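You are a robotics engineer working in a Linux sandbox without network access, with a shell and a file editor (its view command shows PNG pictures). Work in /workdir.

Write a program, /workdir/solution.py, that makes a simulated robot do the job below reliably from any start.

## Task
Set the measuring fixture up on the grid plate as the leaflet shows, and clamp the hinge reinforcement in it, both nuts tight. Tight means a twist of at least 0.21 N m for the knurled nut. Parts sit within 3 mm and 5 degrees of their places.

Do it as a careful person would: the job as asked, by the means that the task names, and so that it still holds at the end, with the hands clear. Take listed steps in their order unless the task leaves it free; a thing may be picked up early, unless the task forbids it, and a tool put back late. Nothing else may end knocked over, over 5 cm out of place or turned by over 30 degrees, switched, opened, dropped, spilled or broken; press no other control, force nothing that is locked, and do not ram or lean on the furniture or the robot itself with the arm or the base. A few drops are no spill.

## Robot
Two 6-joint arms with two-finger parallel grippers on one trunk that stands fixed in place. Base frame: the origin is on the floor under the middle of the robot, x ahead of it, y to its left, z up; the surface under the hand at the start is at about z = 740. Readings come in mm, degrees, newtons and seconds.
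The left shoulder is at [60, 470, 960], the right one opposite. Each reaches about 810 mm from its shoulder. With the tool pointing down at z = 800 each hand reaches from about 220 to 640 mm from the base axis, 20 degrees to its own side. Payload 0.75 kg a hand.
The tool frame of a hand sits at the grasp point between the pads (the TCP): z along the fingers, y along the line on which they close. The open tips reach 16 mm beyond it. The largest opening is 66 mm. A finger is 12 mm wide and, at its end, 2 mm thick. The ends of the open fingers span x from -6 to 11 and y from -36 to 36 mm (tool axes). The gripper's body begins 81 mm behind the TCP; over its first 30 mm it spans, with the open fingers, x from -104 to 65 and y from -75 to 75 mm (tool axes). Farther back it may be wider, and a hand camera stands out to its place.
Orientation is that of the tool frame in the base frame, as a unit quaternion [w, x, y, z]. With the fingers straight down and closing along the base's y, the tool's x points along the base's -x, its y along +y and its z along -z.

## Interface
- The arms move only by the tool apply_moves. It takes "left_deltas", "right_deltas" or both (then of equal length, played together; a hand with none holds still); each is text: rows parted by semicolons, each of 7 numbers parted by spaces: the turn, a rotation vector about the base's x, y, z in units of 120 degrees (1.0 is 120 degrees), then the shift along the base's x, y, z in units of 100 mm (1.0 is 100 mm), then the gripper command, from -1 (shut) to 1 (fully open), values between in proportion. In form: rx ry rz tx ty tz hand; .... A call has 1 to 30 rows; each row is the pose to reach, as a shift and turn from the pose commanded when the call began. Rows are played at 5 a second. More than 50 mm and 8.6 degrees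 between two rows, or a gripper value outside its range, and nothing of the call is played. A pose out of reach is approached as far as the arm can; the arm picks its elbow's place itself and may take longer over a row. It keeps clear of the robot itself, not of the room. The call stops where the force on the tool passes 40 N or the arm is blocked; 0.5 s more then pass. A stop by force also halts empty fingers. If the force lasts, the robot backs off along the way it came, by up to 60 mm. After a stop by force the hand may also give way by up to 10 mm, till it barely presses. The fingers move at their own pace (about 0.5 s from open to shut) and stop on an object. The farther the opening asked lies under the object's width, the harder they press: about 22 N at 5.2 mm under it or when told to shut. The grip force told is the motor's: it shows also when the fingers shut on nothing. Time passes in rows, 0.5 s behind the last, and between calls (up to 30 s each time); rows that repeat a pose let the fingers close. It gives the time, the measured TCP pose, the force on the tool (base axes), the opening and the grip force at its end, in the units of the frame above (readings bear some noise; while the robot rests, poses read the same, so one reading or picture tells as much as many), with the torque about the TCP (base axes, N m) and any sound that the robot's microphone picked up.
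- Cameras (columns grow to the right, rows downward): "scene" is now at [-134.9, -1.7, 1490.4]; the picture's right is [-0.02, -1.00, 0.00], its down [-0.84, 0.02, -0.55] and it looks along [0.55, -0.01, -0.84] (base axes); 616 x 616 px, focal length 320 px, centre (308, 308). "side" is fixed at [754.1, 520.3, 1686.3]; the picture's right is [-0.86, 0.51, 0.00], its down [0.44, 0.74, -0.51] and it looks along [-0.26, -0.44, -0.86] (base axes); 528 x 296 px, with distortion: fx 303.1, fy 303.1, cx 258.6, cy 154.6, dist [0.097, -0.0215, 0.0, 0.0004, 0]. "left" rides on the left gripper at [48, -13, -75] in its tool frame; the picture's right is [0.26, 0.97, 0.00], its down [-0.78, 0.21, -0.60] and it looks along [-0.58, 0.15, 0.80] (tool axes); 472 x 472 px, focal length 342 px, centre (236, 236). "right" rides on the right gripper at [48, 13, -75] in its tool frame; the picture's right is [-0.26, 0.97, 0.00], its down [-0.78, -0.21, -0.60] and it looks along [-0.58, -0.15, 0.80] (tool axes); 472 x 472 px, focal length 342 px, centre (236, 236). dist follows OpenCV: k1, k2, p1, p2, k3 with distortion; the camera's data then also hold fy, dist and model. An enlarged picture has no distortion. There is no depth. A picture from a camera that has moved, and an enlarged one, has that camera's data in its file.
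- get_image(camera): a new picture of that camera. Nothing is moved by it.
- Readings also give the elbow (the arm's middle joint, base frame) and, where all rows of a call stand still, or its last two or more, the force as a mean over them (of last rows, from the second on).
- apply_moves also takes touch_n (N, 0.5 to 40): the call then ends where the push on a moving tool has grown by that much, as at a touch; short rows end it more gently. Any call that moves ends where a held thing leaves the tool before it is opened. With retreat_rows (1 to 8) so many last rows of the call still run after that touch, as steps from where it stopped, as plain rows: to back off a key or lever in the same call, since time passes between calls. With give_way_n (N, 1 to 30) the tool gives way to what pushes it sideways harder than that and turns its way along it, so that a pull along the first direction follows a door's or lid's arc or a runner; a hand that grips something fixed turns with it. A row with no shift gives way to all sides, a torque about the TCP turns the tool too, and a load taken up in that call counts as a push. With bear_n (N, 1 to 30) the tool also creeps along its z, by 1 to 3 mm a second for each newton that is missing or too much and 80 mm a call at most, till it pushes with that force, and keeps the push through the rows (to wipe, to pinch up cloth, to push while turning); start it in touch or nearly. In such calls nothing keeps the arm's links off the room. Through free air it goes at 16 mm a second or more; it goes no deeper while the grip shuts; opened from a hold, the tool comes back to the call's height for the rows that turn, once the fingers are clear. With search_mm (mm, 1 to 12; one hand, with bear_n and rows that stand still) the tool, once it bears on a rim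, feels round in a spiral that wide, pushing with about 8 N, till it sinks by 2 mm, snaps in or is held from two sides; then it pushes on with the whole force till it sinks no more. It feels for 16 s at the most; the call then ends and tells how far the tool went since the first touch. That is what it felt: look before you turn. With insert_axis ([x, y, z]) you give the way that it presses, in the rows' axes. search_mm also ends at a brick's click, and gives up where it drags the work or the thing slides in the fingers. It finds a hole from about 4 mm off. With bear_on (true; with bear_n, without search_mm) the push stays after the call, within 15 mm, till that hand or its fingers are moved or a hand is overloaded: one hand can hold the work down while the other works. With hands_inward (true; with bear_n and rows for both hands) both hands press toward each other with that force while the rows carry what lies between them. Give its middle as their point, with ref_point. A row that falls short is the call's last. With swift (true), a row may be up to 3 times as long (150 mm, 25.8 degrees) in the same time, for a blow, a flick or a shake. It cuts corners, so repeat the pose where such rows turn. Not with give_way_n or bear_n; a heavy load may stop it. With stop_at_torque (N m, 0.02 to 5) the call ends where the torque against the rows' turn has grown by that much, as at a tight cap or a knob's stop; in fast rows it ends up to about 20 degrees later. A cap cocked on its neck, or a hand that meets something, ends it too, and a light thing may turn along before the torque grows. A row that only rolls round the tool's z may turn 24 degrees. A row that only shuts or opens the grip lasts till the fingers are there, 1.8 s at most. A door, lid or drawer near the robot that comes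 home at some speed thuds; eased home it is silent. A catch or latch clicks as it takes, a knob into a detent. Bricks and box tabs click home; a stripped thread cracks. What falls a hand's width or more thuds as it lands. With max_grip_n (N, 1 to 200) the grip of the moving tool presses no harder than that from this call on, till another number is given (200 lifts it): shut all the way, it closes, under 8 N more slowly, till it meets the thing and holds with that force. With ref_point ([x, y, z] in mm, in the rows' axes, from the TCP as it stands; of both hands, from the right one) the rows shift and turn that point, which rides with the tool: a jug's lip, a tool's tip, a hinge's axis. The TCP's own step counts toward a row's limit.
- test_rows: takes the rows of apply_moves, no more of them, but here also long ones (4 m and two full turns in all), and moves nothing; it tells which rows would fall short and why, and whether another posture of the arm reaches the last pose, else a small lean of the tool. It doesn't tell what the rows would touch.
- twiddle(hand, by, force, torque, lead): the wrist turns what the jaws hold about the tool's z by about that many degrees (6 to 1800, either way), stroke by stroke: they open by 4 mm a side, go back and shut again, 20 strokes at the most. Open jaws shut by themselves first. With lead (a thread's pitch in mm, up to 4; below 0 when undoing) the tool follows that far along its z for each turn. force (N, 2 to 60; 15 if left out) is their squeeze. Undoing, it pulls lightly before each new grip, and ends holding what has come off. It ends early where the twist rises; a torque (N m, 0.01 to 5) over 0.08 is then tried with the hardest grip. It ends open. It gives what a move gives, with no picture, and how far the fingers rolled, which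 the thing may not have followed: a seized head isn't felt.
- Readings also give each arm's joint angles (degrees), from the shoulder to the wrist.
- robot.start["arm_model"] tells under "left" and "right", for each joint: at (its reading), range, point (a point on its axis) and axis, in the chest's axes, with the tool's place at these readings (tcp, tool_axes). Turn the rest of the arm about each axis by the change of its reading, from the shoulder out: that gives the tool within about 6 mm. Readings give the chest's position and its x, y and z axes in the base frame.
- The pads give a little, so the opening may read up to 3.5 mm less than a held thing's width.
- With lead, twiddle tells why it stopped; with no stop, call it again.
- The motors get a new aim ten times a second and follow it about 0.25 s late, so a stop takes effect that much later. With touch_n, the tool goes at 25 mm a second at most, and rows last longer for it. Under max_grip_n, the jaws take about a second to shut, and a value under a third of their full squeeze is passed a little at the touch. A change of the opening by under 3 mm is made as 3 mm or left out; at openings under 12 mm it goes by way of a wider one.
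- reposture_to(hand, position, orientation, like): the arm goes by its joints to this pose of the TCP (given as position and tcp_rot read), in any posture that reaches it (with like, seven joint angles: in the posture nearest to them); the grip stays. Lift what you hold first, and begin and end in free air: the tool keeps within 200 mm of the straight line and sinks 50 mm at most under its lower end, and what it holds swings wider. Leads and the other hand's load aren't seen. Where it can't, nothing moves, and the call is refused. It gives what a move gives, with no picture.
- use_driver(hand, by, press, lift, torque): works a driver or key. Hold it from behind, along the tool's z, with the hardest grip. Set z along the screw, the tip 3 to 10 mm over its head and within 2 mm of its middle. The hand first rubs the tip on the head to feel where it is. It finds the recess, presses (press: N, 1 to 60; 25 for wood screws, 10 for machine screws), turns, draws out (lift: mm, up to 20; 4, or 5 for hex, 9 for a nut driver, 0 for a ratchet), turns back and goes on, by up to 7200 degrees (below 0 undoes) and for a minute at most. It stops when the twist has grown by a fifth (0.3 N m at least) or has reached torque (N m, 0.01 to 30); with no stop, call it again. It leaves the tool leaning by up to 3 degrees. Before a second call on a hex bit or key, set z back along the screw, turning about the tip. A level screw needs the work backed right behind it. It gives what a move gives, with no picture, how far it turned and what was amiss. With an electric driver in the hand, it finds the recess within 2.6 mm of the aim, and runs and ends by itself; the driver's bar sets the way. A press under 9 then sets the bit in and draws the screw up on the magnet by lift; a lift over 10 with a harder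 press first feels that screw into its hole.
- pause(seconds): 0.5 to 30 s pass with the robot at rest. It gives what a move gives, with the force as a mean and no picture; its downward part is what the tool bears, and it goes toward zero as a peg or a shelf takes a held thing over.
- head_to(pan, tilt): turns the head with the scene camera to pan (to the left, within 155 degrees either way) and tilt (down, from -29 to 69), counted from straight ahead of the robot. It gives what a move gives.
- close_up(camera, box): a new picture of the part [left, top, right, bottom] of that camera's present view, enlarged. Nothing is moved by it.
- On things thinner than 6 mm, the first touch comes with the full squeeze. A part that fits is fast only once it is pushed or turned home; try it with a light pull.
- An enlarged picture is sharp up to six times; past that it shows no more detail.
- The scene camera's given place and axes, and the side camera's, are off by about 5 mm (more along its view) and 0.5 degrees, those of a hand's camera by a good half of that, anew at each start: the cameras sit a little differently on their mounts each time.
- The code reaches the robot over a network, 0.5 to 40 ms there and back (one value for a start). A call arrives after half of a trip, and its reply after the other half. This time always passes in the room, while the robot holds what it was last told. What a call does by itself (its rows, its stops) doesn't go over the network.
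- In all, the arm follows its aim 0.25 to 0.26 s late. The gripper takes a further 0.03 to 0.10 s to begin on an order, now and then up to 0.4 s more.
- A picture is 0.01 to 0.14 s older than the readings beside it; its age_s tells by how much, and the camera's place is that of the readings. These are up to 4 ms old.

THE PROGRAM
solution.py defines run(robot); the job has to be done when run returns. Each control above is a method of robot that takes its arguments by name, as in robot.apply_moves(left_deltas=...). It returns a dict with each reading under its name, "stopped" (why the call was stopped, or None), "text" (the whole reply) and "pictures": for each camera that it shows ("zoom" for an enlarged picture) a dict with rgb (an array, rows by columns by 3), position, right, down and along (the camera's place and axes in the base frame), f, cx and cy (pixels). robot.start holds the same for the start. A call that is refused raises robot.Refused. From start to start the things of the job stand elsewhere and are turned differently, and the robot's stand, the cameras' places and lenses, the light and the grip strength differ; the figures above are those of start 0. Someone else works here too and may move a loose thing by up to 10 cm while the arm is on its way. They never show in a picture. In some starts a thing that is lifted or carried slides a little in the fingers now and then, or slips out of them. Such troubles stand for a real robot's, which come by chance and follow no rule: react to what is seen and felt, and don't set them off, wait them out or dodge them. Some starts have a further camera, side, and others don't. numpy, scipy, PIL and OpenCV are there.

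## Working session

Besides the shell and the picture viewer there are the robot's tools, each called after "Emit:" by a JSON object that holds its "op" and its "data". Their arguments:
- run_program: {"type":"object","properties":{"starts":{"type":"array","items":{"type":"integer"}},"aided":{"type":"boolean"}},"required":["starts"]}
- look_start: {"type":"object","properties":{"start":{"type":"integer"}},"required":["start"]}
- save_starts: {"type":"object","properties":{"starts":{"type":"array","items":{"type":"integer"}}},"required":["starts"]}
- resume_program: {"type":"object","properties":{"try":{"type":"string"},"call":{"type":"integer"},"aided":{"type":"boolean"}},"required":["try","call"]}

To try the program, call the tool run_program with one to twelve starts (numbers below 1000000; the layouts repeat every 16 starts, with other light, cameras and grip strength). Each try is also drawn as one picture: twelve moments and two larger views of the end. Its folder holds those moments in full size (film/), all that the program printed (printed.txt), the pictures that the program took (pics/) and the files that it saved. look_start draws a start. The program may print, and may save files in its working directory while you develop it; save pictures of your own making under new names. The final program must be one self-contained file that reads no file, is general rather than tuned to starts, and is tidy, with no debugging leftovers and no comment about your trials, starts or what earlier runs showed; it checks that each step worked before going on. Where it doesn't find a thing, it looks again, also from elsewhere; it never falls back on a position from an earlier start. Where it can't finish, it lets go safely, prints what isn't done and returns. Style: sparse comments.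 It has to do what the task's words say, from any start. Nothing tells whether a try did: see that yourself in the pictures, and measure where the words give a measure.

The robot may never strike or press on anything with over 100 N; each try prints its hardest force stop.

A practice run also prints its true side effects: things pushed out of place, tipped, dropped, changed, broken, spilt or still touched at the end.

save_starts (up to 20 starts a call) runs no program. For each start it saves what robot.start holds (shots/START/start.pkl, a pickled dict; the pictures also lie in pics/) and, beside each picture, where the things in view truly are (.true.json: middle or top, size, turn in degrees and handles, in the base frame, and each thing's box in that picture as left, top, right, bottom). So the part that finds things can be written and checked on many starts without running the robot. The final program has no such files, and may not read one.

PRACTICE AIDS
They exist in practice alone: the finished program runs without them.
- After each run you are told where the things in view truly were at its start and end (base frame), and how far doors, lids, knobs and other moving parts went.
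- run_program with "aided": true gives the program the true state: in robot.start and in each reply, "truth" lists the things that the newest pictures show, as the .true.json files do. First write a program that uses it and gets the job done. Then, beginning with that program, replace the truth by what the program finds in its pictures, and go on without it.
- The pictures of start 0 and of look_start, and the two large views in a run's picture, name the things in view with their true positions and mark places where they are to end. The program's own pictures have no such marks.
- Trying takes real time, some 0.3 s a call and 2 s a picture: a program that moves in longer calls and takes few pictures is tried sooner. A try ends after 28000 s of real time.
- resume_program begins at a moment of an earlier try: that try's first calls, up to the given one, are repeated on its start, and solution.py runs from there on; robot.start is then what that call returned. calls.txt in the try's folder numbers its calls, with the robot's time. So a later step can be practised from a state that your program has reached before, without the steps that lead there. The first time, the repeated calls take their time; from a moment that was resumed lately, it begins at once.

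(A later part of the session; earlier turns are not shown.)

Emit:
{"op": "run_program", "data": {"starts": [80,81,82,83,84,85,86,87,88,89,90,91]}}

```text
start 80: the program ran to its end; ended at 2103 s after 1253 calls; force stops 0; side effects: none; picture: runs/053_start80/film.png
truly, at the start (base frame, mm): short gold column middle [726.0, 355.0, 762.0], turned 174.0 degrees; locating pin middle [376.0, 129.0, 757.0], turned -74.0 degrees; short gold column middle [688.0, 270.0, 762.0], turned 30.0 degrees; rest pad middle [588.0, 386.0, 750.0], turned 179.0 degrees; tall blue column middle [542.0, 159.0, 772.0], turned -159.0 degrees; tall blue column middle [518.0, 214.0, 772.0], turned -121.0 degrees; rest pad middle [413.0, 14.0, 750.0], turned 127.0 degrees; reference sphere middle [281.0, 221.0, 776.0], turned -102.0 degrees; reference sphere middle [278.0, 139.0, 776.0], turned -32.0 degrees; hinge reinforcement middle [580.0, -472.0, 755.0], turned 84.0 degrees; short black spacer middle [392.0, -200.0, 761.0], turned -140.0 degrees; clamp finger middle [463.0, -251.0, 745.0], turned 115.0 degrees; long white spacer middle [283.0, -97.0, 771.0], turned -120.0 degrees; clamp finger middle [721.0, -328.0, 745.0], turned -61.0 degrees; knurled nut middle [484.0, -372.0, 748.0], turned 100.0 degrees; knurled nut middle [371.0, -24.0, 748.0], turned 94.0 degrees
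truly, at the end (base frame, mm): short gold column middle [555.0, 45.0, 768.0], turned 145.0 degrees; short gold column middle [505.0, 45.0, 768.0], turned -11.0 degrees; tall blue column middle [555.0, -105.0, 778.0], turned 169.0 degrees; tall blue column middle [505.0, -105.0, 778.0], turned -55.0 degrees; rest pad middle [555.0, -105.0, 810.0], turned 160.0 degrees; reference sphere middle [455.0, 95.0, 782.0], turned -93.0 degrees; reference sphere middle [455.0, -155.0, 782.0], turned -113.0 degrees; hinge reinforcement middle [530.0, -31.0, 815.0], turned -90.0 degrees; short black spacer middle [606.0, 45.0, 781.0], turned -10.0 degrees; clamp finger middle [581.0, 46.0, 807.0], turned -91.0 degrees; long white spacer middle [605.0, -105.0, 791.0], turned 161.0 degrees; clamp finger middle [583.0, -105.0, 827.0], turned -90.0 degrees; knurled nut middle [605.0, -105.0, 840.0], turned -137.0 degrees; knurled nut middle [605.0, 45.0, 820.0], turned 46.0 degrees; pin holder middle [460.0, 270.0, 751.0], turned -90.0 degrees
The fixture is set up and the hinge reinforcement is clamped.

start 81: the program ran to its end; ended at 1594 s after 990 calls; force stops 0; side effects: none; picture: runs/053_start81/film.png
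truly, at the start (base frame, mm): short gold column middle [261.0, 504.0, 762.0], turned 70.0 degrees; locating pin middle [514.0, 607.0, 757.0], turned -169.0 degrees; short gold column middle [508.0, 438.0, 762.0], turned -88.0 degrees; rest pad middle [395.0, 191.0, 750.0], turned 44.0 degrees; tall blue column middle [738.0, 508.0, 772.0], turned 48.0 degrees; locating pin middle [401.0, 444.0, 757.0], turned 1.0 degrees; tall blue column middle [690.0, 478.0, 772.0], turned -82.0 degrees; rest pad middle [358.0, 186.0, 750.0], turned -144.0 degrees; reference sphere middle [710.0, 316.0, 776.0], turned -170.0 degrees; reference sphere middle [697.0, 263.0, 776.0], turned -135.0 degrees; hinge reinforcement middle [626.0, -122.0, 755.0], turned -14.0 degrees; short black spacer middle [381.0, 87.0, 761.0], turned 73.0 degrees; clamp finger middle [394.0, -171.0, 745.0], turned -23.0 degrees; long white spacer middle [641.0, 49.0, 771.0], turned 156.0 degrees; clamp finger middle [364.0, -87.0, 745.0], turned -140.0 degrees; knurled nut middle [476.0, -244.0, 748.0], turned 94.0 degrees
truly, at the end (base frame, mm): short gold column middle [555.0, 245.0, 768.0], turned 39.0 degrees; locating pin middle [505.0, 245.0, 796.0], turned 138.0 degrees; short gold column middle [505.0, 245.0, 768.0], turned -119.0 degrees; rest pad middle [555.0, 245.0, 790.0], turned 64.0 degrees; tall blue column middle [505.0, 95.0, 778.0], turned 38.0 degrees; locating pin middle [505.0, 95.0, 816.0], turned -70.0 degrees; tall blue column middle [555.0, 95.0, 778.0], turned -123.0 degrees; rest pad middle [555.0, 95.0, 810.0], turned 176.0 degrees; reference sphere middle [455.0, 295.0, 782.0], turned 100.0 degrees; reference sphere middle [455.0, 45.0, 782.0], turned -135.0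 degrees; hinge reinforcement middle [531.0, 170.0, 815.0], turned -90.0 degrees; short black spacer middle [604.0, 245.0, 781.0], turned 103.0 degrees; clamp finger middle [582.0, 95.0, 827.0], turned -90.0 degrees; long white spacer middle [605.0, 95.0, 791.0], turned -153.0 degrees; clamp finger middle [581.0, 245.0, 807.0], turned -90.0 degrees; knurled nut middle [605.0, 95.0, 840.0], turned 167.0 degrees
The fixture is set up and the hinge reinforcement is clamped.

start 82: the program ran to its end; ended at 54 s after 19 calls; force stops 1, the hardest at 40 N; side effects: none; picture: runs/053_start82/film.png
truly, at the start (base frame, mm): short gold column middle [749.0, 346.0, 762.0], turned -12.0 degrees; locating pin middle [453.0, 515.0, 749.0], turned -172.0 degrees; short gold column middle [360.0, 295.0, 762.0], turned -90.0 degrees; rest pad middle [353.0, 412.0, 750.0], turned -76.0 degrees; tall blue column middle [324.0, 154.0, 772.0], turned -90.0 degrees; locating pin middle [568.0, 233.0, 757.0], turned -25.0 degrees; tall blue column middle [308.0, 222.0, 772.0], turned 164.0 degrees; rest pad middle [349.0, 371.0, 750.0], turned -153.0 degrees; reference sphere middle [547.0, 301.0, 751.0], turned -176.0 degrees; reference sphere middle [748.0, 288.0, 776.0], turned 117.0 degrees; hinge reinforcement middle [617.0, -256.0, 755.0], turned -147.0 degrees; short black spacer middle [551.0, -125.0, 761.0], turned 51.0 degrees; clamp finger middle [403.0, -167.0, 745.0], turned -165.0 degrees; long white spacer middle [499.0, -387.0, 771.0], turned 66.0 degrees; clamp finger middle [435.0, -343.0, 745.0], turned -17.0 degrees; knurled nut middle [350.0, -22.0, 748.0], turned -154.0 degrees
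truly, at the end (base frame, mm): short gold column middle [749.0, 346.0, 762.0], turned -12.0 degrees; locating pin middle [453.0, 515.0, 749.0], turned -172.0 degrees; short gold column middle [360.0, 295.0, 762.0], turned -90.0 degrees; rest pad middle [353.0, 412.0, 750.0], turned -76.0 degrees; tall blue column middle [324.0, 154.0, 772.0], turned -90.0 degrees; locating pin middle [568.0, 233.0, 757.0], turned -25.0 degrees; tall blue column middle [308.0, 222.0, 772.0], turned 164.0 degrees; rest pad middle [349.0, 371.0, 750.0], turned -153.0 degrees; reference sphere middle [547.0, 301.0, 751.0], turned -176.0 degrees; reference sphere middle [748.0, 288.0, 776.0], turned 117.0 degrees; hinge reinforcement middle [617.0, -256.0, 755.0], turned -147.0 degrees; short black spacer middle [551.0, -125.0, 761.0], turned 51.0 degrees; clamp finger middle [403.0, -167.0, 745.0], turned -165.0 degrees; long white spacer middle [499.0, -387.0, 771.0], turned 66.0 degrees; clamp finger middle [435.0, -343.0, 745.0], turned -17.0 degrees; knurled nut middle [350.0, -22.0, 748.0], turned -154.0 degrees
Not done: the left gold column is not in its place.
Not done: the left gold column is not in its place.
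Not done: the right blue column is not in its place.
Not done: the right blue column is not in its place.
Not done: the left rest pad is not in its place.
Not done: the right rest pad is not in its place.
Not done: the left locating pin is not in its place.
Not done: the right locating pin is not in its place.
Not done: the left black spacer is not in its place.
Not done: the right white spacer is not in its place.
Not done: the hinge reinforcement is not in its place.
Not done: the left clamp finger is not in its place.
Not done: the right clamp finger is not in its place.
Not done: the left knurled nut is not in its place.
Not done: the right knurled nut is not in its place.
Not done: the left reference sphere is not in its place.
Not done: the right reference sphere is not in its place.
The last trouble: the robot refused: it found no way there; nothing moved.

start 83: the program ran to its end; ended at 2054 s after 1285 calls; force stops 0; side effects: none; picture: runs/053_start83/film.png
truly, at the start (base frame, mm): short gold column middle [388.0, 56.0, 762.0], turned -31.0 degrees; locating pin middle [679.0, 129.0, 757.0], turned 66.0 degrees; short gold column middle [519.0, 376.0, 762.0], turned 169.0 degrees; tall blue column middle [409.0, 150.0, 772.0], turned -136.0 degrees; locating pin middle [697.0, 175.0, 757.0], turned -11.0 degrees; tall blue column middle [653.0, 367.0, 772.0], turned -6.0 degrees; rest pad middle [668.0, 283.0, 750.0], turned 98.0 degrees; reference sphere middle [677.0, -38.0, 776.0], turned 75.0 degrees; reference sphere middle [271.0, 12.0, 776.0], turned 103.0 degrees; hinge reinforcement middle [677.0, -470.0, 755.0], turned 89.0 degrees; short black spacer middle [430.0, -269.0, 761.0], turned 119.0 degrees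; clamp finger middle [463.0, -472.0, 745.0], turned -101.0 degrees; long white spacer middle [322.0, -170.0, 771.0], turned 18.0 degrees; clamp finger middle [483.0, -333.0, 745.0], turned -131.0 degrees; knurled nut middle [321.0, -85.0, 748.0], turned 165.0 degrees; knurled nut middle [680.0, -156.0, 748.0], turned -1.0 degrees
truly, at the end (base frame, mm): short gold column middle [505.0, -5.0, 768.0], turned -42.0 degrees; locating pin middle [505.0, -155.0, 816.0], turned 91.0 degrees; short gold column middle [555.0, -5.0, 768.0], turned -121.0 degrees; locating pin middle [505.0, -4.0, 796.0], turned -13.0 degrees; tall blue column middle [505.0, -155.0, 778.0], turned -47.0 degrees; rest pad middle [555.0, -154.0, 810.0], turned 34.0 degrees; reference sphere middle [455.0, -205.0, 782.0], turned 165.0 degrees; reference sphere middle [455.0, 45.0, 782.0], turned 172.0 degrees; hinge reinforcement middle [530.0, -80.0, 815.0], turned -90.0 degrees; short black spacer middle [604.0, -5.0, 781.0], turned 19.0 degrees; clamp finger middle [583.0, -154.0, 827.0], turned -90.0 degrees; long white spacer middle [605.0, -155.0, 791.0], turned 48.0 degrees; clamp finger middle [582.0, -6.0, 807.0], turned -90.0 degrees; knurled nut middle [605.0, -5.0, 820.0], turned 41.0 degrees; knurled nut middle [605.0, -155.0, 840.0], turned 40.0 degrees
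The fixture is set up and the hinge reinforcement is clamped.

start 84: the program ran to its end; ended at 1992 s after 1192 calls; force stops 0; side effects: none; picture: runs/053_start84/film.png
truly, at the start (base frame, mm): short gold column middle [350.0, 186.0, 762.0], turned -73.0 degrees; locating pin middle [422.0, 358.0, 757.0], turned 78.0 degrees; short gold column middle [285.0, 149.0, 762.0], turned 173.0 degrees; rest pad middle [689.0, 399.0, 750.0], turned -43.0 degrees; tall blue column middle [470.0, 571.0, 772.0], turned -116.0 degrees; locating pin middle [648.0, 164.0, 757.0], turned 163.0 degrees; tall blue column middle [513.0, 324.0, 751.0], turned -77.0 degrees; rest pad middle [512.0, 519.0, 750.0], turned 119.0 degrees; reference sphere middle [275.0, 457.0, 776.0], turned 150.0 degrees; reference sphere middle [363.0, 448.0, 776.0], turned 17.0 degrees; hinge reinforcement middle [716.0, -296.0, 755.0], turned -123.0 degrees; short black spacer middle [546.0, -200.0, 761.0], turned -115.0 degrees; clamp finger middle [357.0, -278.0, 745.0], turned -114.0 degrees; long white spacer middle [699.0, 107.0, 771.0], turned -33.0 degrees; clamp finger middle [563.0, -380.0, 745.0], turned -161.0 degrees; knurled nut middle [328.0, -412.0, 748.0], turned 154.0 degrees
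truly, at the end (base frame, mm): short gold column middle [555.0, 145.0, 768.0], turned -93.0 degrees; locating pin middle [505.0, 145.0, 796.0], turned 38.0 degrees; short gold column middle [505.0, 145.0, 768.0], turned -177.0 degrees; tall blue column middle [505.0, -5.0, 778.0], turned -115.0 degrees; locating pin middle [505.0, -5.0, 816.0], turned 114.0 degrees; reference sphere middle [455.0, 195.0, 782.0], turned 111.0 degrees; reference sphere middle [455.0, -55.0, 782.0], turned 177.0 degrees; hinge reinforcement middle [530.0, 71.0, 815.0], turned -90.0 degrees; short black spacer middle [605.0, 145.0, 781.0], turned -55.0 degrees; clamp finger middle [582.0, 146.0, 807.0], turned -90.0 degrees; long white spacer middle [605.0, -6.0, 791.0], turned -83.0 degrees; clamp finger middle [581.0, -5.0, 827.0], turned -90.0 degrees; knurled nut middle [605.0, -5.0, 840.0], turned -79.0 degrees; knurled nut middle [605.0, 145.0, 820.0], turned 88.0 degrees; pin holder middle [459.0, 370.0, 751.0], turned -90.0 degrees
The fixture is set up and the hinge reinforcement is clamped.

start 85: the program ran to its end; ended at 2016 s after 1250 calls; force stops 11, the hardest at 40 N; side effects: none; picture: runs/053_start85/film.png
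truly, at the start (base frame, mm): short gold column middle [418.0, 409.0, 762.0], turned 129.0 degrees; locating pin middle [503.0, 372.0, 757.0], turned -22.0 degrees; short gold column middle [523.0, 318.0, 762.0], turned -23.0 degrees; rest pad middle [504.0, 182.0, 750.0], turned -174.0 degrees; tall blue column middle [703.0, 171.0, 772.0], turned 22.0 degrees; locating pin middle [656.0, 122.0, 757.0], turned 26.0 degrees; tall blue column middle [400.0, 251.0, 772.0], turned -44.0 degrees; rest pad middle [719.0, 328.0, 750.0], turned 20.0 degrees; reference sphere middle [375.0, 82.0, 776.0], turned 55.0 degrees; reference sphere middle [632.0, 377.0, 776.0], turned -19.0 degrees; hinge reinforcement middle [630.0, -307.0, 755.0], turned -85.0 degrees; short black spacer middle [487.0, -381.0, 761.0], turned 51.0 degrees; clamp finger middle [287.0, -128.0, 745.0], turned 154.0 degrees; long white spacer middle [294.0, -313.0, 771.0], turned 116.0 degrees; clamp finger middle [502.0, -298.0, 745.0], turned 159.0 degrees; knurled nut middle [680.0, -501.0, 748.0], turned 52.0 degrees
truly, at the end (base frame, mm): short gold column middle [505.0, 45.0, 768.0], turned -34.0 degrees; rest pad middle [555.0, -105.0, 810.0], turned 161.0 degrees; tall blue column middle [505.0, -105.0, 778.0], turned -6.0 degrees; locating pin middle [505.0, -105.0, 816.0], turned -13.0 degrees; tall blue column middle [555.0, -105.0, 778.0], turned -68.0 degrees; reference sphere middle [455.0, -155.0, 782.0], turned 15.0 degrees; reference sphere middle [455.0, 95.0, 782.0], turned -49.0 degrees; hinge reinforcement middle [530.0, -30.0, 815.0], turned -90.0 degrees; short black spacer middle [604.0, 45.0, 781.0], turned 175.0 degrees; clamp finger middle [583.0, 44.0, 807.0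], turned -90.0 degrees; long white spacer middle [605.0, -105.0, 791.0], turned -94.0 degrees; clamp finger middle [582.0, -105.0, 827.0], turned -91.0 degrees; knurled nut middle [605.0, -105.0, 840.0], turned 100.0 degrees; knurled nut middle [605.0, 45.0, 820.0], turned -62.0 degrees; pin holder middle [460.0, 270.0, 751.0], turned -90.0 degrees
The fixture is set up and the hinge reinforcement is clamped.

start 86: the program ran to its end; ended at 2179 s after 1359 calls; force stops 1, the hardest at 40 N; side effects: none; picture: runs/053_start86/film.png
truly, at the start (base frame, mm): short gold column middle [512.0, 262.0, 762.0], turned -139.0 degrees; locating pin middle [502.0, 426.0, 757.0], turned 91.0 degrees; short gold column middle [333.0, 437.0, 762.0], turned -156.0 degrees; rest pad middle [358.0, 352.0, 750.0], turned 117.0 degrees; tall blue column middle [393.0, 452.0, 772.0], turned 66.0 degrees; locating pin middle [372.0, 303.0, 757.0], turned 155.0 degrees; tall blue column middle [706.0, 260.0, 772.0], turned -133.0 degrees; rest pad middle [678.0, 211.0, 750.0], turned -112.0 degrees; reference sphere middle [454.0, 552.0, 776.0], turned 34.0 degrees; reference sphere middle [463.0, 230.0, 776.0], turned -114.0 degrees; hinge reinforcement middle [659.0, -259.0, 755.0], turned 93.0 degrees; short black spacer middle [305.0, -225.0, 761.0], turned -102.0 degrees; clamp finger middle [524.0, -381.0, 745.0], turned 104.0 degrees; long white spacer middle [683.0, -108.0, 771.0], turned -105.0 degrees; clamp finger middle [337.0, -18.0, 745.0], turned 23.0 degrees; knurled nut middle [350.0, 85.0, 748.0], turned -45.0 degrees
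truly, at the end (base frame, mm): short gold column middle [505.0, 145.0, 768.0], turned -168.0 degrees; locating pin middle [505.0, 145.0, 796.0], turned 107.0 degrees; short gold column middle [555.0, 145.0, 768.0], turned -108.0 degrees; rest pad middle [554.0, 145.0, 790.0], turned 49.0 degrees; tall blue column middle [505.0, -5.0, 778.0], turned 169.0 degrees; locating pin middle [505.0, -5.0, 816.0], turned -79.0 degrees; tall blue column middle [555.0, -5.0, 778.0], turned -155.0 degrees; rest pad middle [555.0, -5.0, 810.0], turned -114.0 degrees; reference sphere middle [455.0, 195.0, 782.0], turned -45.0 degrees; reference sphere middle [455.0, -55.0, 782.0], turned -64.0 degrees; hinge reinforcement middle [530.0, 70.0, 815.0], turned -90.0 degrees; short black spacer middle [604.0, 145.0, 781.0], turned -103.0 degrees; clamp finger middle [581.0, -4.0, 827.0], turned -90.0 degrees; long white spacer middle [605.0, -5.0, 791.0], turned -110.0 degrees; clamp finger middle [581.0, 146.0, 807.0], turned -90.0 degrees; knurled nut middle [605.0, 145.0, 820.0], turned 21.0 degrees
The fixture is set up and the hinge reinforcement is clamped.

start 87: the program ran to its end; ended at 2047 s after 1126 calls; force stops 0; side effects: none; picture: runs/053_start87/film.png
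truly, at the start (base frame, mm): short gold column middle [583.0, 333.0, 762.0], turned 53.0 degrees; locating pin middle [404.0, 155.0, 757.0], turned 178.0 degrees; short gold column middle [369.0, -181.0, 762.0], turned 138.0 degrees; rest pad middle [701.0, 249.0, 750.0], turned -106.0 degrees; tall blue column middle [556.0, 70.0, 772.0], turned -27.0 degrees; locating pin middle [408.0, -77.0, 757.0], turned -143.0 degrees; tall blue column middle [326.0, -40.0, 772.0], turned 150.0 degrees; rest pad middle [400.0, 323.0, 750.0], turned 42.0 degrees; reference sphere middle [682.0, -97.0, 776.0], turned 131.0 degrees; reference sphere middle [306.0, 209.0, 776.0], turned 143.0 degrees; hinge reinforcement middle [621.0, -490.0, 755.0], turned 106.0 degrees; short black spacer middle [485.0, -617.0, 761.0], turned 39.0 degrees; clamp finger middle [351.0, -269.0, 745.0], turned -17.0 degrees; long white spacer middle [401.0, -335.0, 771.0], turned -33.0 degrees; clamp finger middle [421.0, -498.0, 745.0], turned 51.0 degrees; knurled nut middle [606.0, -318.0, 748.0], turned -148.0 degrees
truly, at the end (base frame, mm): short gold column middle [555.0, -55.0, 768.0], turned 94.0 degrees; short gold column middle [505.0, -55.0, 768.0], turned 102.0 degrees; tall blue column middle [505.0, -205.0, 778.0], turned -124.0 degrees; locating pin middle [505.0, -205.0, 816.0], turned -131.0 degrees; tall blue column middle [555.0, -205.0, 778.0], turned 121.0 degrees; reference sphere middle [455.0, -255.0, 782.0], turned -119.0 degrees; reference sphere middle [455.0, -5.0, 782.0], turned -45.0 degrees; hinge reinforcement middle [530.0, -131.0, 815.0], turned -91.0 degrees; short black spacer middle [604.0, -55.0, 781.0], turned 0.0 degrees; clamp finger middle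 [583.0, -54.0, 807.0], turned -91.0 degrees; long white spacer middle [605.0, -205.0, 791.0], turned 18.0 degrees; clamp finger middle [582.0, -205.0, 827.0], turned -91.0 degrees; knurled nut middle [605.0, -205.0, 840.0], turned -146.0 degrees; knurled nut middle [605.0, -55.0, 820.0], turned 172.0 degrees
The fixture is set up and the hinge reinforcement is clamped.

start 88: the program ran to its end; ended at 2972 s after 2063 calls; force stops 0; side effects: none; picture: runs/053_start88/film.png
truly, at the start (base frame, mm): short gold column middle [355.0, 161.0, 762.0], turned 157.0 degrees; locating pin middle [417.0, 187.0, 757.0], turned -32.0 degrees; short gold column middle [398.0, 275.0, 762.0], turned -169.0 degrees; rest pad middle [439.0, 231.0, 750.0], turned -128.0 degrees; tall blue column middle [434.0, 504.0, 772.0], turned -84.0 degrees; locating pin middle [369.0, 74.0, 757.0], turned 124.0 degrees; tall blue column middle [715.0, 310.0, 772.0], turned 103.0 degrees; rest pad middle [397.0, -16.0, 750.0], turned 93.0 degrees; reference sphere middle [720.0, 360.0, 776.0], turned 116.0 degrees; reference sphere middle [536.0, 439.0, 776.0], turned 98.0 degrees; hinge reinforcement middle [598.0, -294.0, 755.0], turned -72.0 degrees; short black spacer middle [552.0, -103.0, 761.0], turned 166.0 degrees; clamp finger middle [330.0, -25.0, 745.0], turned 121.0 degrees; long white spacer middle [231.0, -236.0, 771.0], turned 13.0 degrees; clamp finger middle [318.0, -137.0, 745.0], turned 173.0 degrees; knurled nut middle [401.0, -342.0, 748.0], turned -152.0 degrees
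truly, at the end (base frame, mm): short gold column middle [505.0, 145.0, 768.0], turned 168.0 degrees; locating pin middle [505.0, 144.0, 796.0], turned -63.0 degrees; short gold column middle [555.0, 145.0, 768.0], turned 152.0 degrees; tall blue column middle [505.0, -5.0, 778.0], turned 151.0 degrees; locating pin middle [505.0, -5.0, 816.0], turned 114.0 degrees; tall blue column middle [555.0, -5.0, 778.0], turned 78.0 degrees; rest pad middle [555.0, -5.0, 810.0], turned 77.0 degrees; reference sphere middle [455.0, -55.0, 782.0], turned 136.0 degrees; reference sphere middle [455.0, 195.0, 782.0], turned 138.0 degrees; hinge reinforcement middle [530.0, 69.0, 815.0], turned -90.0 degrees; short black spacer middle [605.0, 146.0, 781.0], turned 180.0 degrees; clamp finger middle [582.0, 145.0, 807.0], turned -90.0 degrees; long white spacer middle [605.0, -5.0, 791.0], turned -158.0 degrees; clamp finger middle [582.0, -5.0, 827.0], turned -91.0 degrees; knurled nut middle [605.0, -5.0, 840.0], turned -18.0 degrees; knurled nut middle [605.0, 145.0, 820.0], turned -49.0 degrees
The fixture is set up and the hinge reinforcement is clamped.

start 89: the program ran to its end; ended at 2023 s after 1212 calls; force stops 0; side effects: none; picture: runs/053_start89/film.png
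truly, at the start (base frame, mm): short gold column middle [266.0, 361.0, 762.0], turned 75.0 degrees; locating pin middle [479.0, 145.0, 757.0], turned 49.0 degrees; short gold column middle [410.0, 153.0, 762.0], turned -116.0 degrees; rest pad middle [696.0, 294.0, 750.0], turned 157.0 degrees; tall blue column middle [785.0, 306.0, 772.0], turned -24.0 degrees; locating pin middle [670.0, 70.0, 757.0], turned -28.0 degrees; tall blue column middle [366.0, 247.0, 772.0], turned -104.0 degrees; rest pad middle [566.0, 421.0, 750.0], turned 88.0 degrees; reference sphere middle [517.0, 251.0, 776.0], turned -122.0 degrees; reference sphere middle [619.0, 396.0, 751.0], turned -178.0 degrees; hinge reinforcement middle [705.0, -381.0, 755.0], turned 58.0 degrees; short black spacer middle [337.0, -155.0, 761.0], turned -11.0 degrees; clamp finger middle [338.0, -475.0, 745.0], turned 100.0 degrees; long white spacer middle [555.0, -323.0, 771.0], turned 5.0 degrees; clamp finger middle [372.0, -424.0, 745.0], turned -93.0 degrees; knurled nut middle [270.0, -170.0, 748.0], turned 117.0 degrees
truly, at the end (base frame, mm): locating pin middle [504.0, 45.0, 796.0], turned -154.0 degrees; short gold column middle [505.0, 45.0, 768.0], turned -136.0 degrees; tall blue column middle [505.0, -105.0, 778.0], turned -40.0 degrees; locating pin middle [504.0, -105.0, 816.0], turned -39.0 degrees; tall blue column middle [555.0, -105.0, 778.0], turned -103.0 degrees; reference sphere middle [455.0, -155.0, 782.0], turned -52.0 degrees; reference sphere middle [455.0, 95.0, 782.0], turned -20.0 degrees; hinge reinforcement middle [529.0, -30.0, 815.0], turned -90.0 degrees; short black spacer middle [604.0, 45.0, 781.0], turned 30.0 degrees; clamp finger middle [581.0, 46.0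, 807.0], turned -91.0 degrees; long white spacer middle [605.0, -105.0, 791.0], turned 57.0 degrees; clamp finger middle [583.0, -104.0, 827.0], turned -91.0 degrees; knurled nut middle [605.0, 45.0, 820.0], turned 159.0 degrees; knurled nut middle [605.0, -105.0, 840.0], turned 2.0 degrees; pin holder middle [460.0, 270.0, 751.0], turned -90.0 degrees
The fixture is set up and the hinge reinforcement is clamped.

start 90: the program ran to its end; ended at 2032 s after 1233 calls; force stops 0; side effects: none; picture: runs/053_start90/film.png
truly, at the start (base frame, mm): short gold column middle [393.0, 181.0, 762.0], turned -122.0 degrees; locating pin middle [484.0, 533.0, 757.0], turned -169.0 degrees; short gold column middle [681.0, 176.0, 762.0], turned -30.0 degrees; rest pad middle [679.0, 478.0, 750.0], turned 150.0 degrees; tall blue column middle [281.0, 367.0, 772.0], turned -116.0 degrees; locating pin middle [358.0, 277.0, 757.0], turned 100.0 degrees; tall blue column middle [676.0, 212.0, 751.0], turned -78.0 degrees; rest pad middle [497.0, 487.0, 750.0], turned -86.0 degrees; reference sphere middle [547.0, 514.0, 776.0], turned -175.0 degrees; reference sphere middle [732.0, 369.0, 776.0], turned -109.0 degrees; hinge reinforcement middle [733.0, -243.0, 755.0], turned 160.0 degrees; short black spacer middle [341.0, -45.0, 761.0], turned -54.0 degrees; clamp finger middle [488.0, -268.0, 745.0], turned 105.0 degrees; long white spacer middle [554.0, -290.0, 771.0], turned -130.0 degrees; clamp finger middle [376.0, -233.0, 745.0], turned -125.0 degrees; knurled nut middle [478.0, -116.0, 748.0], turned -102.0 degrees
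truly, at the end (base frame, mm): short gold column middle [555.0, 145.0, 768.0], turned -113.0 degrees; locating pin middle [505.0, 145.0, 796.0], turned 141.0 degrees; short gold column middle [505.0, 145.0, 768.0], turned -110.0 degrees; rest pad middle [555.0, 145.0, 790.0], turned 120.0 degrees; tall blue column middle [555.0, -5.0, 778.0], turned 56.0 degrees; locating pin middle [505.0, -5.0, 816.0], turned -120.0 degrees; tall blue column middle [505.0, -5.0, 778.0], turned 57.0 degrees; rest pad middle [555.0, -5.0, 810.0], turned -17.0 degrees; reference sphere middle [455.0, 195.0, 782.0], turned 154.0 degrees; reference sphere middle [455.0, -55.0, 782.0], turned -140.0 degrees; hinge reinforcement middle [530.0, 69.0, 815.0], turned -90.0 degrees; short black spacer middle [604.0, 145.0, 781.0], turned -28.0 degrees; clamp finger middle [581.0, -5.0, 827.0], turned -91.0 degrees; long white spacer middle [604.0, -5.0, 791.0], turned -30.0 degrees; clamp finger middle [582.0, 145.0, 807.0], turned -91.0 degrees; knurled nut middle [605.0, 145.0, 820.0], turned -34.0 degrees
The fixture is set up and the hinge reinforcement is clamped.

start 91: the program ran to its end; ended at 1739 s after 1156 calls; force stops 1, the hardest at 40 N; side effects: none; picture: runs/053_start91/film.png
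truly, at the start (base frame, mm): short gold column middle [671.0, 314.0, 762.0], turned 149.0 degrees; locating pin middle [401.0, 75.0, 757.0], turned 137.0 degrees; short gold column middle [514.0, 274.0, 762.0], turned -118.0 degrees; rest pad middle [499.0, 134.0, 750.0], turned 118.0 degrees; tall blue column middle [346.0, 61.0, 772.0], turned -130.0 degrees; locating pin middle [414.0, 189.0, 757.0], turned -2.0 degrees; tall blue column middle [667.0, -153.0, 751.0], turned 102.0 degrees; rest pad middle [364.0, 194.0, 750.0], turned -167.0 degrees; reference sphere middle [683.0, 76.0, 776.0], turned -142.0 degrees; reference sphere middle [394.0, -44.0, 776.0], turned 68.0 degrees; hinge reinforcement middle [735.0, -505.0, 755.0], turned 72.0 degrees; short black spacer middle [495.0, -603.0, 761.0], turned 13.0 degrees; clamp finger middle [466.0, -498.0, 745.0], turned -128.0 degrees; long white spacer middle [541.0, -394.0, 771.0], turned 62.0 degrees; clamp finger middle [633.0, -439.0, 745.0], turned 2.0 degrees; knurled nut middle [591.0, -355.0, 748.0], turned -104.0 degrees
truly, at the end (base frame, mm): short gold column middle [555.0, -55.0, 768.0], turned 70.0 degrees; locating pin middle [505.0, -205.0, 816.0], turned 107.0 degrees; short gold column middle [505.0, -55.0, 768.0], turned -50.0 degrees; rest pad middle [555.0, -205.0, 810.0], turned 28.0 degrees; tall blue column middle [555.0, -205.0, 778.0], turned -161.0 degrees; locating pin middle [505.0, -55.0, 796.0], turned -104.0 degrees; tall blue column middle [505.0, -205.0, 778.0], turned -30.0 degrees; rest pad middle [555.0, -55.0, 790.0], turned 72.0 degrees; reference sphere middle [683.0, 76.0, 776.0], turned -142.0 degrees; reference sphere middle [455.0, -55.0, 782.0], turned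 78.0 degrees; hinge reinforcement middle [531.0, -131.0, 815.0], turned -90.0 degrees; short black spacer middle [605.0, -54.0, 781.0], turned -28.0 degrees; clamp finger middle [581.0, -206.0, 827.0], turned -90.0 degrees; long white spacer middle [605.0, -205.0, 791.0], turned 52.0 degrees; clamp finger middle [582.0, -54.0, 807.0], turned -90.0 degrees; knurled nut middle [605.0, -55.0, 820.0], turned -161.0 degrees
Not done: the right knurled nut is not in its place.
Not done: the left reference sphere is not in its place.
Not done: the right reference sphere is not in its place.
The last trouble: no way was found to take the knurled nut.
```

```bash
cd /workdir && cut -c1-260 runs/053_start82/calls.txt | tail -22; ls runs/053_start82 runs/053_start82/pics | head -30; sed -n '/^class Rig/,$p' src/c_arm.py | head -250
```

```text
1 1.5 s reposture_to
2 2.6 s reposture_to
3 3.7 s head_to
4 3.8 s get_image
5 3.8 s close_up
6 4.0 s close_up
7 4.1 s close_up
8 9.4 s apply_moves
9 9.4 s get_image
10 14.4 s apply_moves
11 15.5 s apply_moves
12 16.3 s reposture_to
13 22.9 s apply_moves
14 29.4 s apply_moves
15 36.0 s apply_moves
16 42.5 s apply_moves
17 49.0 s apply_moves
18 54.4 s apply_moves
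runs/053_start82:
calls.txt
film
film.png
pics
printed.txt
solution.py

runs/053_start82/pics:
000_left.json
000_left.png
000_right.json
000_right.png
000_scene.json
000_scene.png
000_side.json
000_side.png
004_scene.json
004_scene.png
005_zoom.json
005_zoom.png
006_zoom.json
006_zoom.png
007_zoom.json
007_zoom.png
010_left.json
010_left.png
class Rig:
    """The robot with its two arms and its cameras."""

    def __init__(self, robot):
        self.robot = robot
        self.calibration = Calibration(Pose())
        self.arms = {hand: Arm(self, hand) for hand in SIDE}
        self.lenses = {name: View(picture) for name, picture in robot.start["pictures"].items()}

    def call(self, name, **arguments):
        try:
            reply = getattr(self.robot, name)(**arguments)
        except self.robot.Refused as refusal:
            raise Trouble("the robot refused: %s" % refusal) from refusal
        if "left_position" in reply:
            for arm in self.arms.values():
                arm.read(reply)
        return reply

    def camera(self, name):
        if name in SIDE:
            return self.arms[name].tool * self.calibration.mount(name)
        return self.lenses[name].pose

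    def picture(self, name):
        view = View(self.call("get_image", camera=name)["pictures"][name])
        if name in SIDE:
            view.pose = self.camera(name)
        return view

    def close_up(self, name, points, margin=10.0, most=6.0):
        """An enlarged picture of what lies within margin mm of the points."""
        lens, pose = self.lenses[name], self.camera(name)
        points = np.reshape(points, (-1, 3))
        uv = lens.project(points, pose)
        extra = margin * lens.f / max(pose.local(points)[:, 2].min(), 30)
        side = lens.size.min()
        half = np.clip(np.ptp(uv, axis=0).max() / 2 + extra, side / most / 2, side / 2)
        if half > 0.45 * side and name in SIDE:
            return self.picture(name)
        middle = np.clip((uv.min(0) + uv.max(0)) / 2 + 0.5, half, lens.size - half)
        reply = self.call("close_up", camera=name, box=np.r_[middle - half, middle + half].tolist())
        view = View(reply["pictures"]["zoom"])
        view.pose = pose
        return view
```

View /workdir/runs/053_start82/film.png

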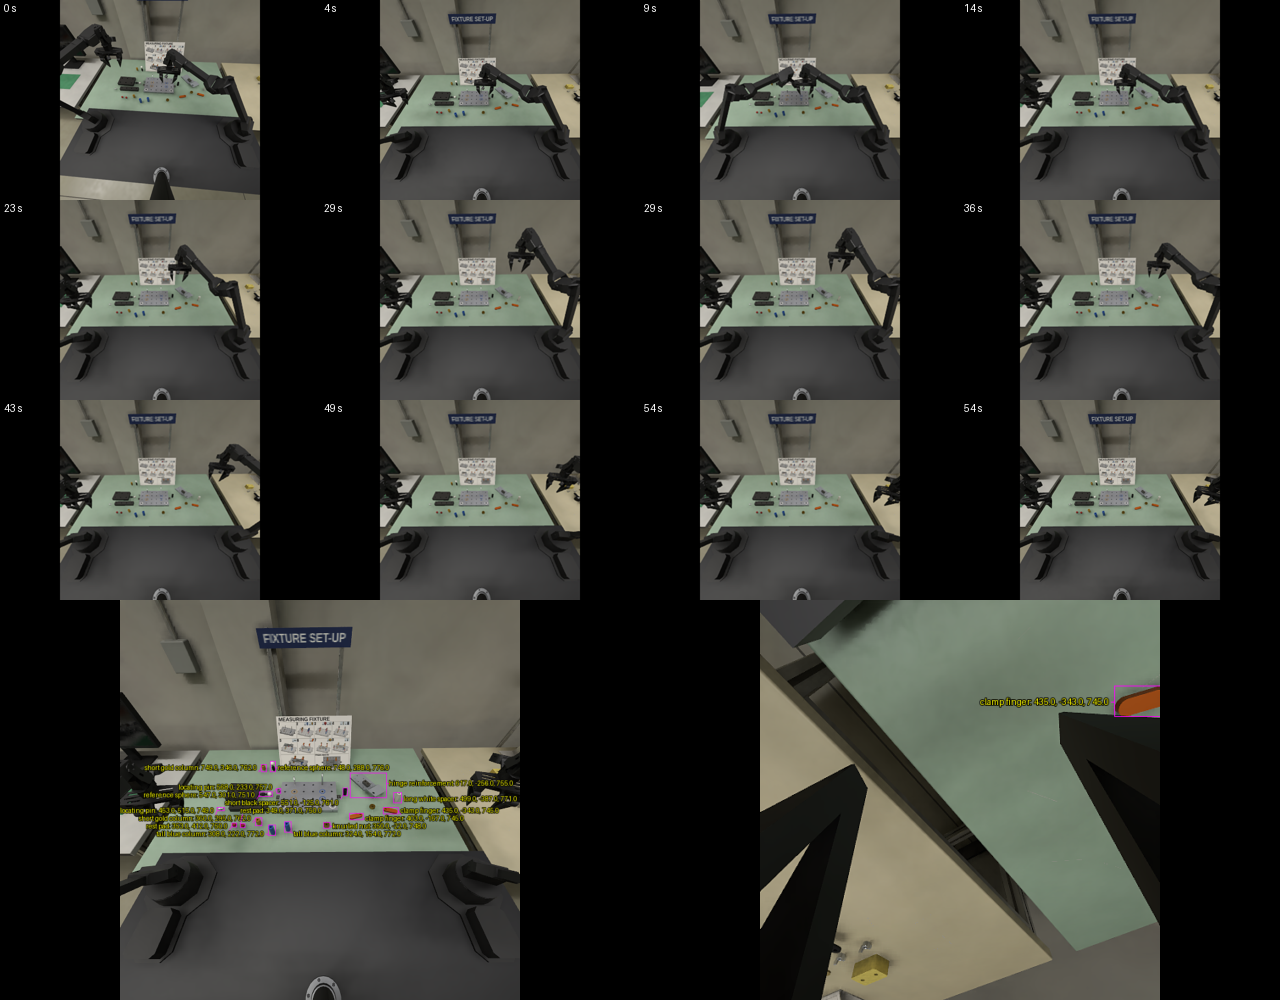

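View /workdir/runs/053_start91/film.png

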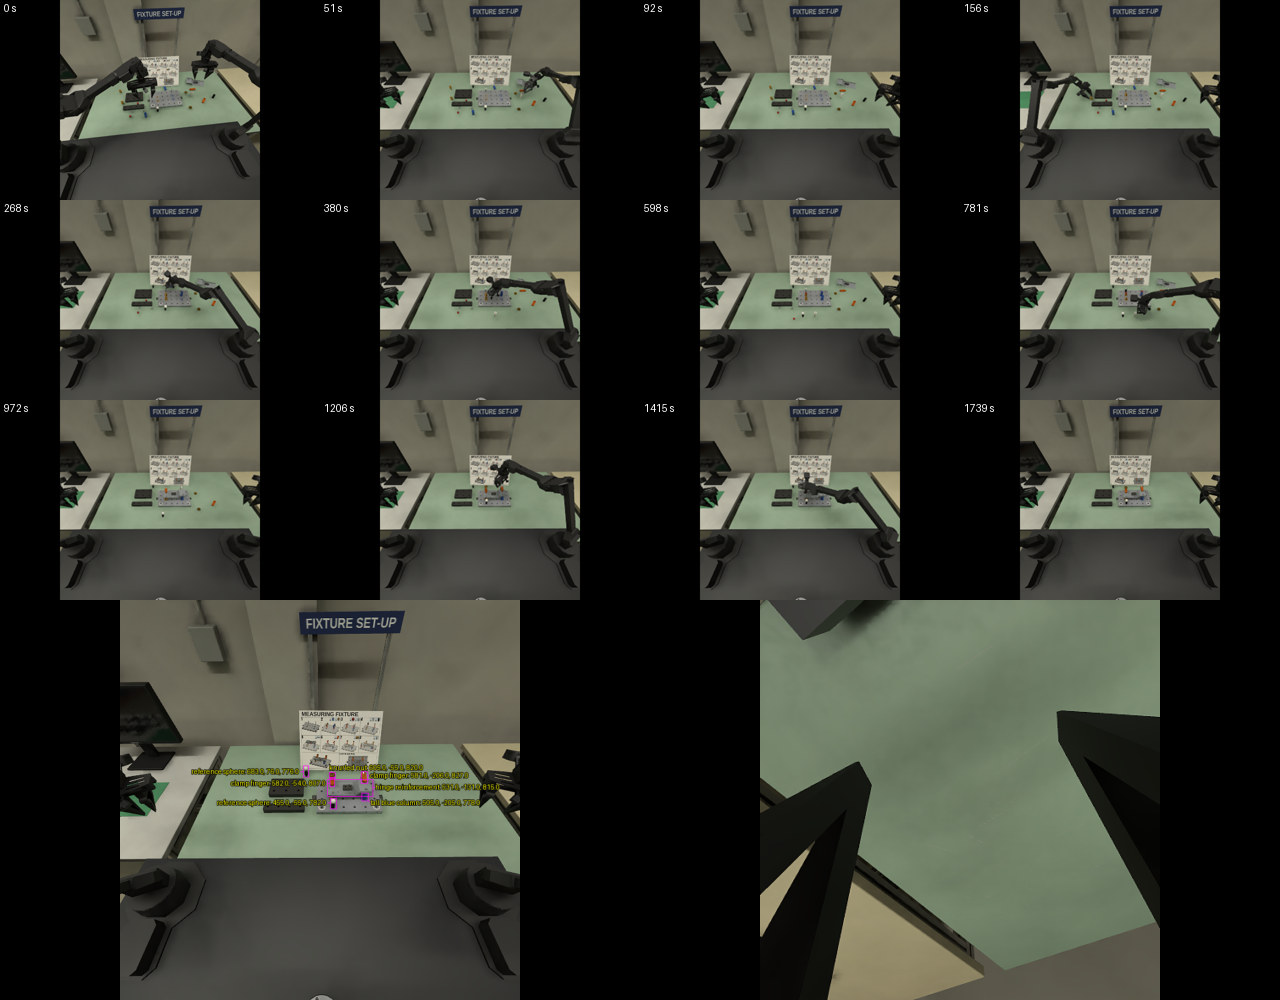

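```bash
cd /workdir && sed -n '/^class Arm/,/^class Rig/p' src/c_arm.py | sed -n 1,125p; grep -n "^def route" -A42 src/*.py | cut -d- -f3- | cut -c1-150; cat dev/mont.py; awk '$2>1150' runs/053_start91/calls.txt | awk '{print $1,$2,$4}' | awk 'NR%25==1' | tr '\n' ';'
```

```text
class Arm:
    """One arm. Its commands lead the wanted joint angles by the joints' friction and sag."""

    def __init__(self, rig, hand):
        self.rig, self.hand = rig, hand
        self.opening, self.burden, self.setbacks = OPEN, 0.0, []
        self.read(rig.robot.start)
        self.aim, self.adrift = fk(hand, self.q), True

    def read(self, reply):
        self.q = read_joints(reply, self.hand)
        self.gap = float(reply[self.hand + "_finger_gap"])
        self.squeeze = float(reply[self.hand + "_grasp_force"])  # dev
        self.force, self.moment = (np.array(reply[self.hand + name]) for name in ("_wrist_force", "_moment"))  # dev

    @property
    def tool(self):
        return self.rig.calibration.tool(self.hand, self.q)

    def joints(self, pose, spare=0):
        q = self.rig.calibration.joints(self.hand, pose)
        return q if within_limits(q, spare) else None

    def misgivings(self, p, R):
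        """A cost for tool poses like those at which something went wrong."""
        return sum(2.5 * (norm(p - pose.p) < 50) * np.exp(((R * pose.R).sum((-1, -2)) - 3) / 0.1) for pose in self.setbacks)

    def lead(self, q, way):
        torques, burden = gravity_torques(self.hand, q), -0.00981 * self.burden * np.degrees(jacobian(self.hand, q)[2])
        return q + SAG * torques + YIELD * burden + way * (PLAY + [0, 0.088 * torques[1], 0, 0, 0, 0])

    def drags(self, start, goal):
        """Whether the stretched arm draws back, in which its friction reads almost as a collision."""
        return goal[1] < start[1] and start[2] < min(goal[2], 50 + 70 * self.burden)

    def by_turns(self, start, goal):
        """Joint angles at which to stop on the way, so that the shoulder lifts before the elbow bends."""
        if not self.drags(start, goal):
            return []
        share = min(1, (51 + 70 * self.burden - start[2]) / (goal[2] - start[2]))
        bent = start + share * (goal - start)
        lifted = bent + [0, -0.6, start[2] - bent[2] - 0.4, 0, 0, 0]
        lifted[4] += bent[2] - start[2]
        return [np.clip(lifted, *LIMITS.T), bent]

    def anchor(self, q=None):
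        """Goes by the joints to q, which also makes the commanded pose known again."""
        q = self.lead(self.q if q is None else q, 0)
        self.aim, self.adrift = fk(self.hand, q), False
        x, y, z, w = Rotation.from_matrix(self.aim.R).as_quat()
        self.rig.call("reposture_to", hand=self.hand, position=self.aim.p.tolist(),
                      orientation=[float(w), float(x), float(y), float(z)], like=np.insert(q, 2, 0).tolist())

    def send(self, poses, openings=None, **options):
        """Plays commanded poses as rows; returns why the robot stopped, or None."""
        rows = list(zip(poses, openings or [self.opening] * len(poses)))
        for batch in (rows[k:k + 30] for k in range(0, len(rows), 30)):
            text = "; ".join(" ".join(f"{v:.6f}" for v in (*turn_of(pose.R @ self.aim.R.T) / 120,
                                                           *(pose.p - self.aim.p) / 100, 2 * opening / OPEN - 1))
                             for pose, opening in batch)
            reply = self.rig.call("apply_moves", **{self.hand + "_deltas": text}, **options)
            self.aim = batch[-1][0]
            if reply["stopped"] or "out of reach" in reply["text"]:
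                self.adrift = True
                trace("STOP out of reach", self.q) if not reply["stopped"] else None  # dev
                return reply["stopped"] or "out of reach"
        return None

    def follow(self, path, **options):
        """Goes through these joint angles; returns why the robot stopped, or None."""
        if self.adrift:
            self.anchor()
        poses, at, way = [self.aim], self.q, np.zeros(6)
        for q in path:
            moving = abs(q - at) > 0.03
            way, at = np.where(moving, np.sign(q - at), way), np.where(moving, q, at)
            last, pose = poses[-1], fk(self.hand, self.lead(q, way))
            spin = turn_of(pose.R @ last.R.T)
            count = max(1, int(np.ceil(max(norm(pose.p - last.p) / 49, norm(spin) / 8.4))))
            poses += [Pose(last.p + (pose.p - last.p) * t, turn(spin * t) @ last.R) for t in np.arange(1, count + 1) / count]
        stopped = self.send(poses[1:], **options)
        if norm(fk(self.hand, self.q).p - fk(self.hand, path[-1]).p) > 13:
            trace("adrift", fk(self.hand, self.q).p - fk(self.hand, path[-1]).p) if not stopped else None  # dev
            self.adrift = True
        return stopped

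    def through(self, poses):
        path = [self.joints(pose) for pose in poses]
        if any(q is None for q in path):
            raise Trouble("the %s hand cannot reach" % self.hand)
        return path

    def line(self, goal, step=12.0):
        """Joint angles along the straight way of the tool to the goal."""
        start = self.tool
        spin = turn_of(goal.R @ start.R.T)
        count = int(np.ceil(max(norm(goal.p - start.p), 4 * norm(spin), 0.1) / step))
        return self.through(Pose(start.p + (goal.p - start.p) * t, turn(spin * t) @ start.R)
                            for t in np.arange(1, count + 1) / count)

    def glide(self, goal, step=12.0):
        for pace in (step, 2.0, 1.0):
            start, path = self.q, self.line(goal, pace)
            if not self.follow(path):
                return
            if not self.drags(start, path[-1]):
                break
        raise Trouble("the %s hand was stopped" % self.hand)

    def hoist(self, height):
        """Raises the tool; a stretched arm lets it drift outward, with the elbow still."""
        goal = self.tool.raised(height)
        q, out = self.joints(goal), unit((goal.p - SHOULDER[self.hand]) * [1, 1, 0])
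        if q is not None and self.drags(self.q, q):
            rate = np.linalg.solve(jacobian(self.hand, q), np.r_[out, 0, 0, 0])[2]
            goal = goal.shifted(out * np.clip((self.q[2] - 0.3 - q[2]) / rate, 0, 0.35 * height))
        self.glide(goal, 6)

    def shift(self, by, step=4.0):
        """Moves the command without a turn, which the arm follows most truly; returns why it stopped, or None."""
        count = max(1, int(np.ceil(norm(by) / step)))
        return self.send([self.aim.shifted(by * t) for t in np.arange(1, count + 1) / count])

    def trim(self, by):
        """Moves the tool a little sideways by the wrist alone, which has the least friction."""
src/g_plan.py:35:def route(arm, goal, things, load, pace):
    """Joint angles that take the hand, and what it holds, clear of the things to the goal."""
    hand, calibration, obstacles = arm.hand, arm.rig.calibration, Obstacles(things)
    if goal is None:
        raise Trouble("the %s hand cannot reach" % hand)

    def room(q):
        tool = calibration.tool(hand, q)
        bodies = hand_bodies(hand, tool, arm.gap) + ([Thing(load.shape, tool * load.pose)] if load else [])
        return tool.p, obstacles.clearance(bodies)

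    ends, checked = [room(arm.q), room(goal)], {}

    def line(a, b, step):
        stops = [a, *arm.by_turns(a, b), b]
        return [q for start, end in zip(stops, stops[1:]) for q in joint_line(hand, start, end, step)]

    def clear(a, b, wanted):
        key = (a.tobytes(), b.tobytes(), wanted)
        if key not in checked:
            checked[key] = all(gap >= min(wanted, *(own - 1.5 + wanted / 130 * norm(at - end) for end, own in ends))
                               for at, gap in map(room, line(a, b, 14)))
        return checked[key]

    def detours(q):
        tool = calibration.tool(hand, q)
        back = unit((SHOULDER[hand] - tool.p) * [1, 1, 0])
        vias = [(rise + pull, arm.joints(tool.shifted(UP * rise + back * pull), SPARE))
                for rise, pull in ((30, 4), (60, 10), (100, 20), (60, 60), (150, 40), (110, 130), (220, 100), (170, 220))]
        return [(0, q)] + [via for via in vias if via[1] is not None]

    pairs = sorted(itertools.product(detours(arm.q), detours(goal)), key=lambda pair: pair[0][0] + pair[1][0])
    for wanted, ((_, first), (_, second)) in itertools.product((20, 12, 6), pairs):
        legs = [(a, b) for a, b in ((arm.q, first), (second, goal), (first, second)) if a is not b]
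        if all(clear(a, b, wanted) for a, b in legs):
            stops = [arm.q, first, second, goal]
            return [q for a, b in zip(stops, stops[1:]) if a is not b for q in line(a, b, pace) + [b]]
    raise Trouble("no clear way for the %s hand" % hand)


# ---------------------------------------------------------------- ways to hold a part

TIP = np.array([2.5, 0, 16])
import cv2,numpy as np,glob,os,json,sys
d='/workdir/runs/%s/'%sys.argv[1]; lo,hi,step=int(sys.argv[2]),int(sys.argv[3]),int(sys.argv[4]); S=int(os.environ.get('S',150)); C=int(os.environ.get('C',10))
calls=[l.split() for l in open(d+'calls.txt') if l[0].isdigit()]
pc=[int(c[0]) for c in calls if c[-1] in('close_up','get_image')]
fs=[f for f in sorted(glob.glob(d+'pics/*.png'),key=lambda f:int(os.path.basename(f).split('_')[0])) if not os.path.basename(f).startswith('000')]
ims=[]
for n,f in zip(pc,fs):
    j=json.load(open(f[:-4]+'.json'))
    if lo<=n<=hi and (j['position'][0]>0)!=bool(os.environ.get('HEAD')):
        im=cv2.imread(f); k=S/max(im.shape[:2]); im=cv2.resize(im,None,fx=k,fy=k,interpolation=cv2.INTER_AREA)
        if j['down'][2]>0: im=im[::-1,::-1]
        M=np.zeros((S,S,3),np.uint8); M[:im.shape[0],:im.shape[1]]=(255*(im/255.)**.75); cv2.putText(M,'%d %d,%d'%(n,*j['position'][:2]),(2,11),0,.36,(0,255,255),1); ims.append(M)
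ims=ims[::step]; ims+=[ims[0]*0]*(-len(ims)%C)
cv2.imwrite('/workdir/tmp/a.png',np.vstack([np.hstack(ims[k:k+C]) for k in range(0,len(ims),C)])); print(len(ims))
886 1150.6 apply_moves;911 1183.4 apply_moves;936 1199.7 close_up;961 1228.7 apply_moves;986 1306.0 apply_moves;1011 1379.7 apply_moves;1036 1458.8 apply_moves;1061 1530.9 apply_moves;1086 1598.6 reposture_to;1111 1642.4 apply_moves;1136 1691.6 apply_moves;
```

```bash
cd /workdir && S=170 C=8 python3 dev/mont.py 053_start91 880 1156 1; sed -n '884,965p' runs/053_start91/calls.txt | awk '{printf "%s:%s:%s ", $1,int($2),substr($4,1,3)}'
```

```text
32
884:1149:app 885:1149:clo 886:1150:app 887:1151:app 888:1152:app 889:1153:app 890:1155:app 891:1156:app 892:1157:app 893:1157:clo 894:1164:app 895:1164:clo 896:1166:app 897:1167:app 898:1168:app 899:1170:app 900:1170:app 901:1172:app 902:1172:app 903:1173:app 904:1174:app 905:1175:app 906:1176:app 907:1177:app 908:1178:app 909:1178:app 910:1182:app 911:1183:app 912:1183:clo 913:1184:rep 914:1185:app 915:1187:app 916:1189:app 917:1194:app 918:1194:clo 919:1194:clo 920:1194:clo 921:1194:clo 922:1194:clo 923:1194:clo 924:1194:clo 925:1194:clo 926:1194:clo 927:1194:clo 928:1194:clo 929:1199:app 930:1199:clo 931:1199:clo 932:1199:clo 933:1199:clo 934:1199:clo 935:1199:clo 936:1199:clo 937:1199:clo 938:1199:clo 939:1202:app 940:1202:get 941:1202:clo 942:1203:clo 943:1206:app 944:1206:get 945:1206:clo 946:1206:clo 947:1210:app 948:1210:get 949:1210:clo 950:1213:app 951:1213:get 952:1213:clo 953:1213:clo 954:1215:app 955:1215:clo 956:1220:app 957:1220:app 958:1222:app 959:1222:clo 960:1224:app 961:1228:app 962:1229:app 963:1234:app 964:1235:app 965:1241:app 
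```

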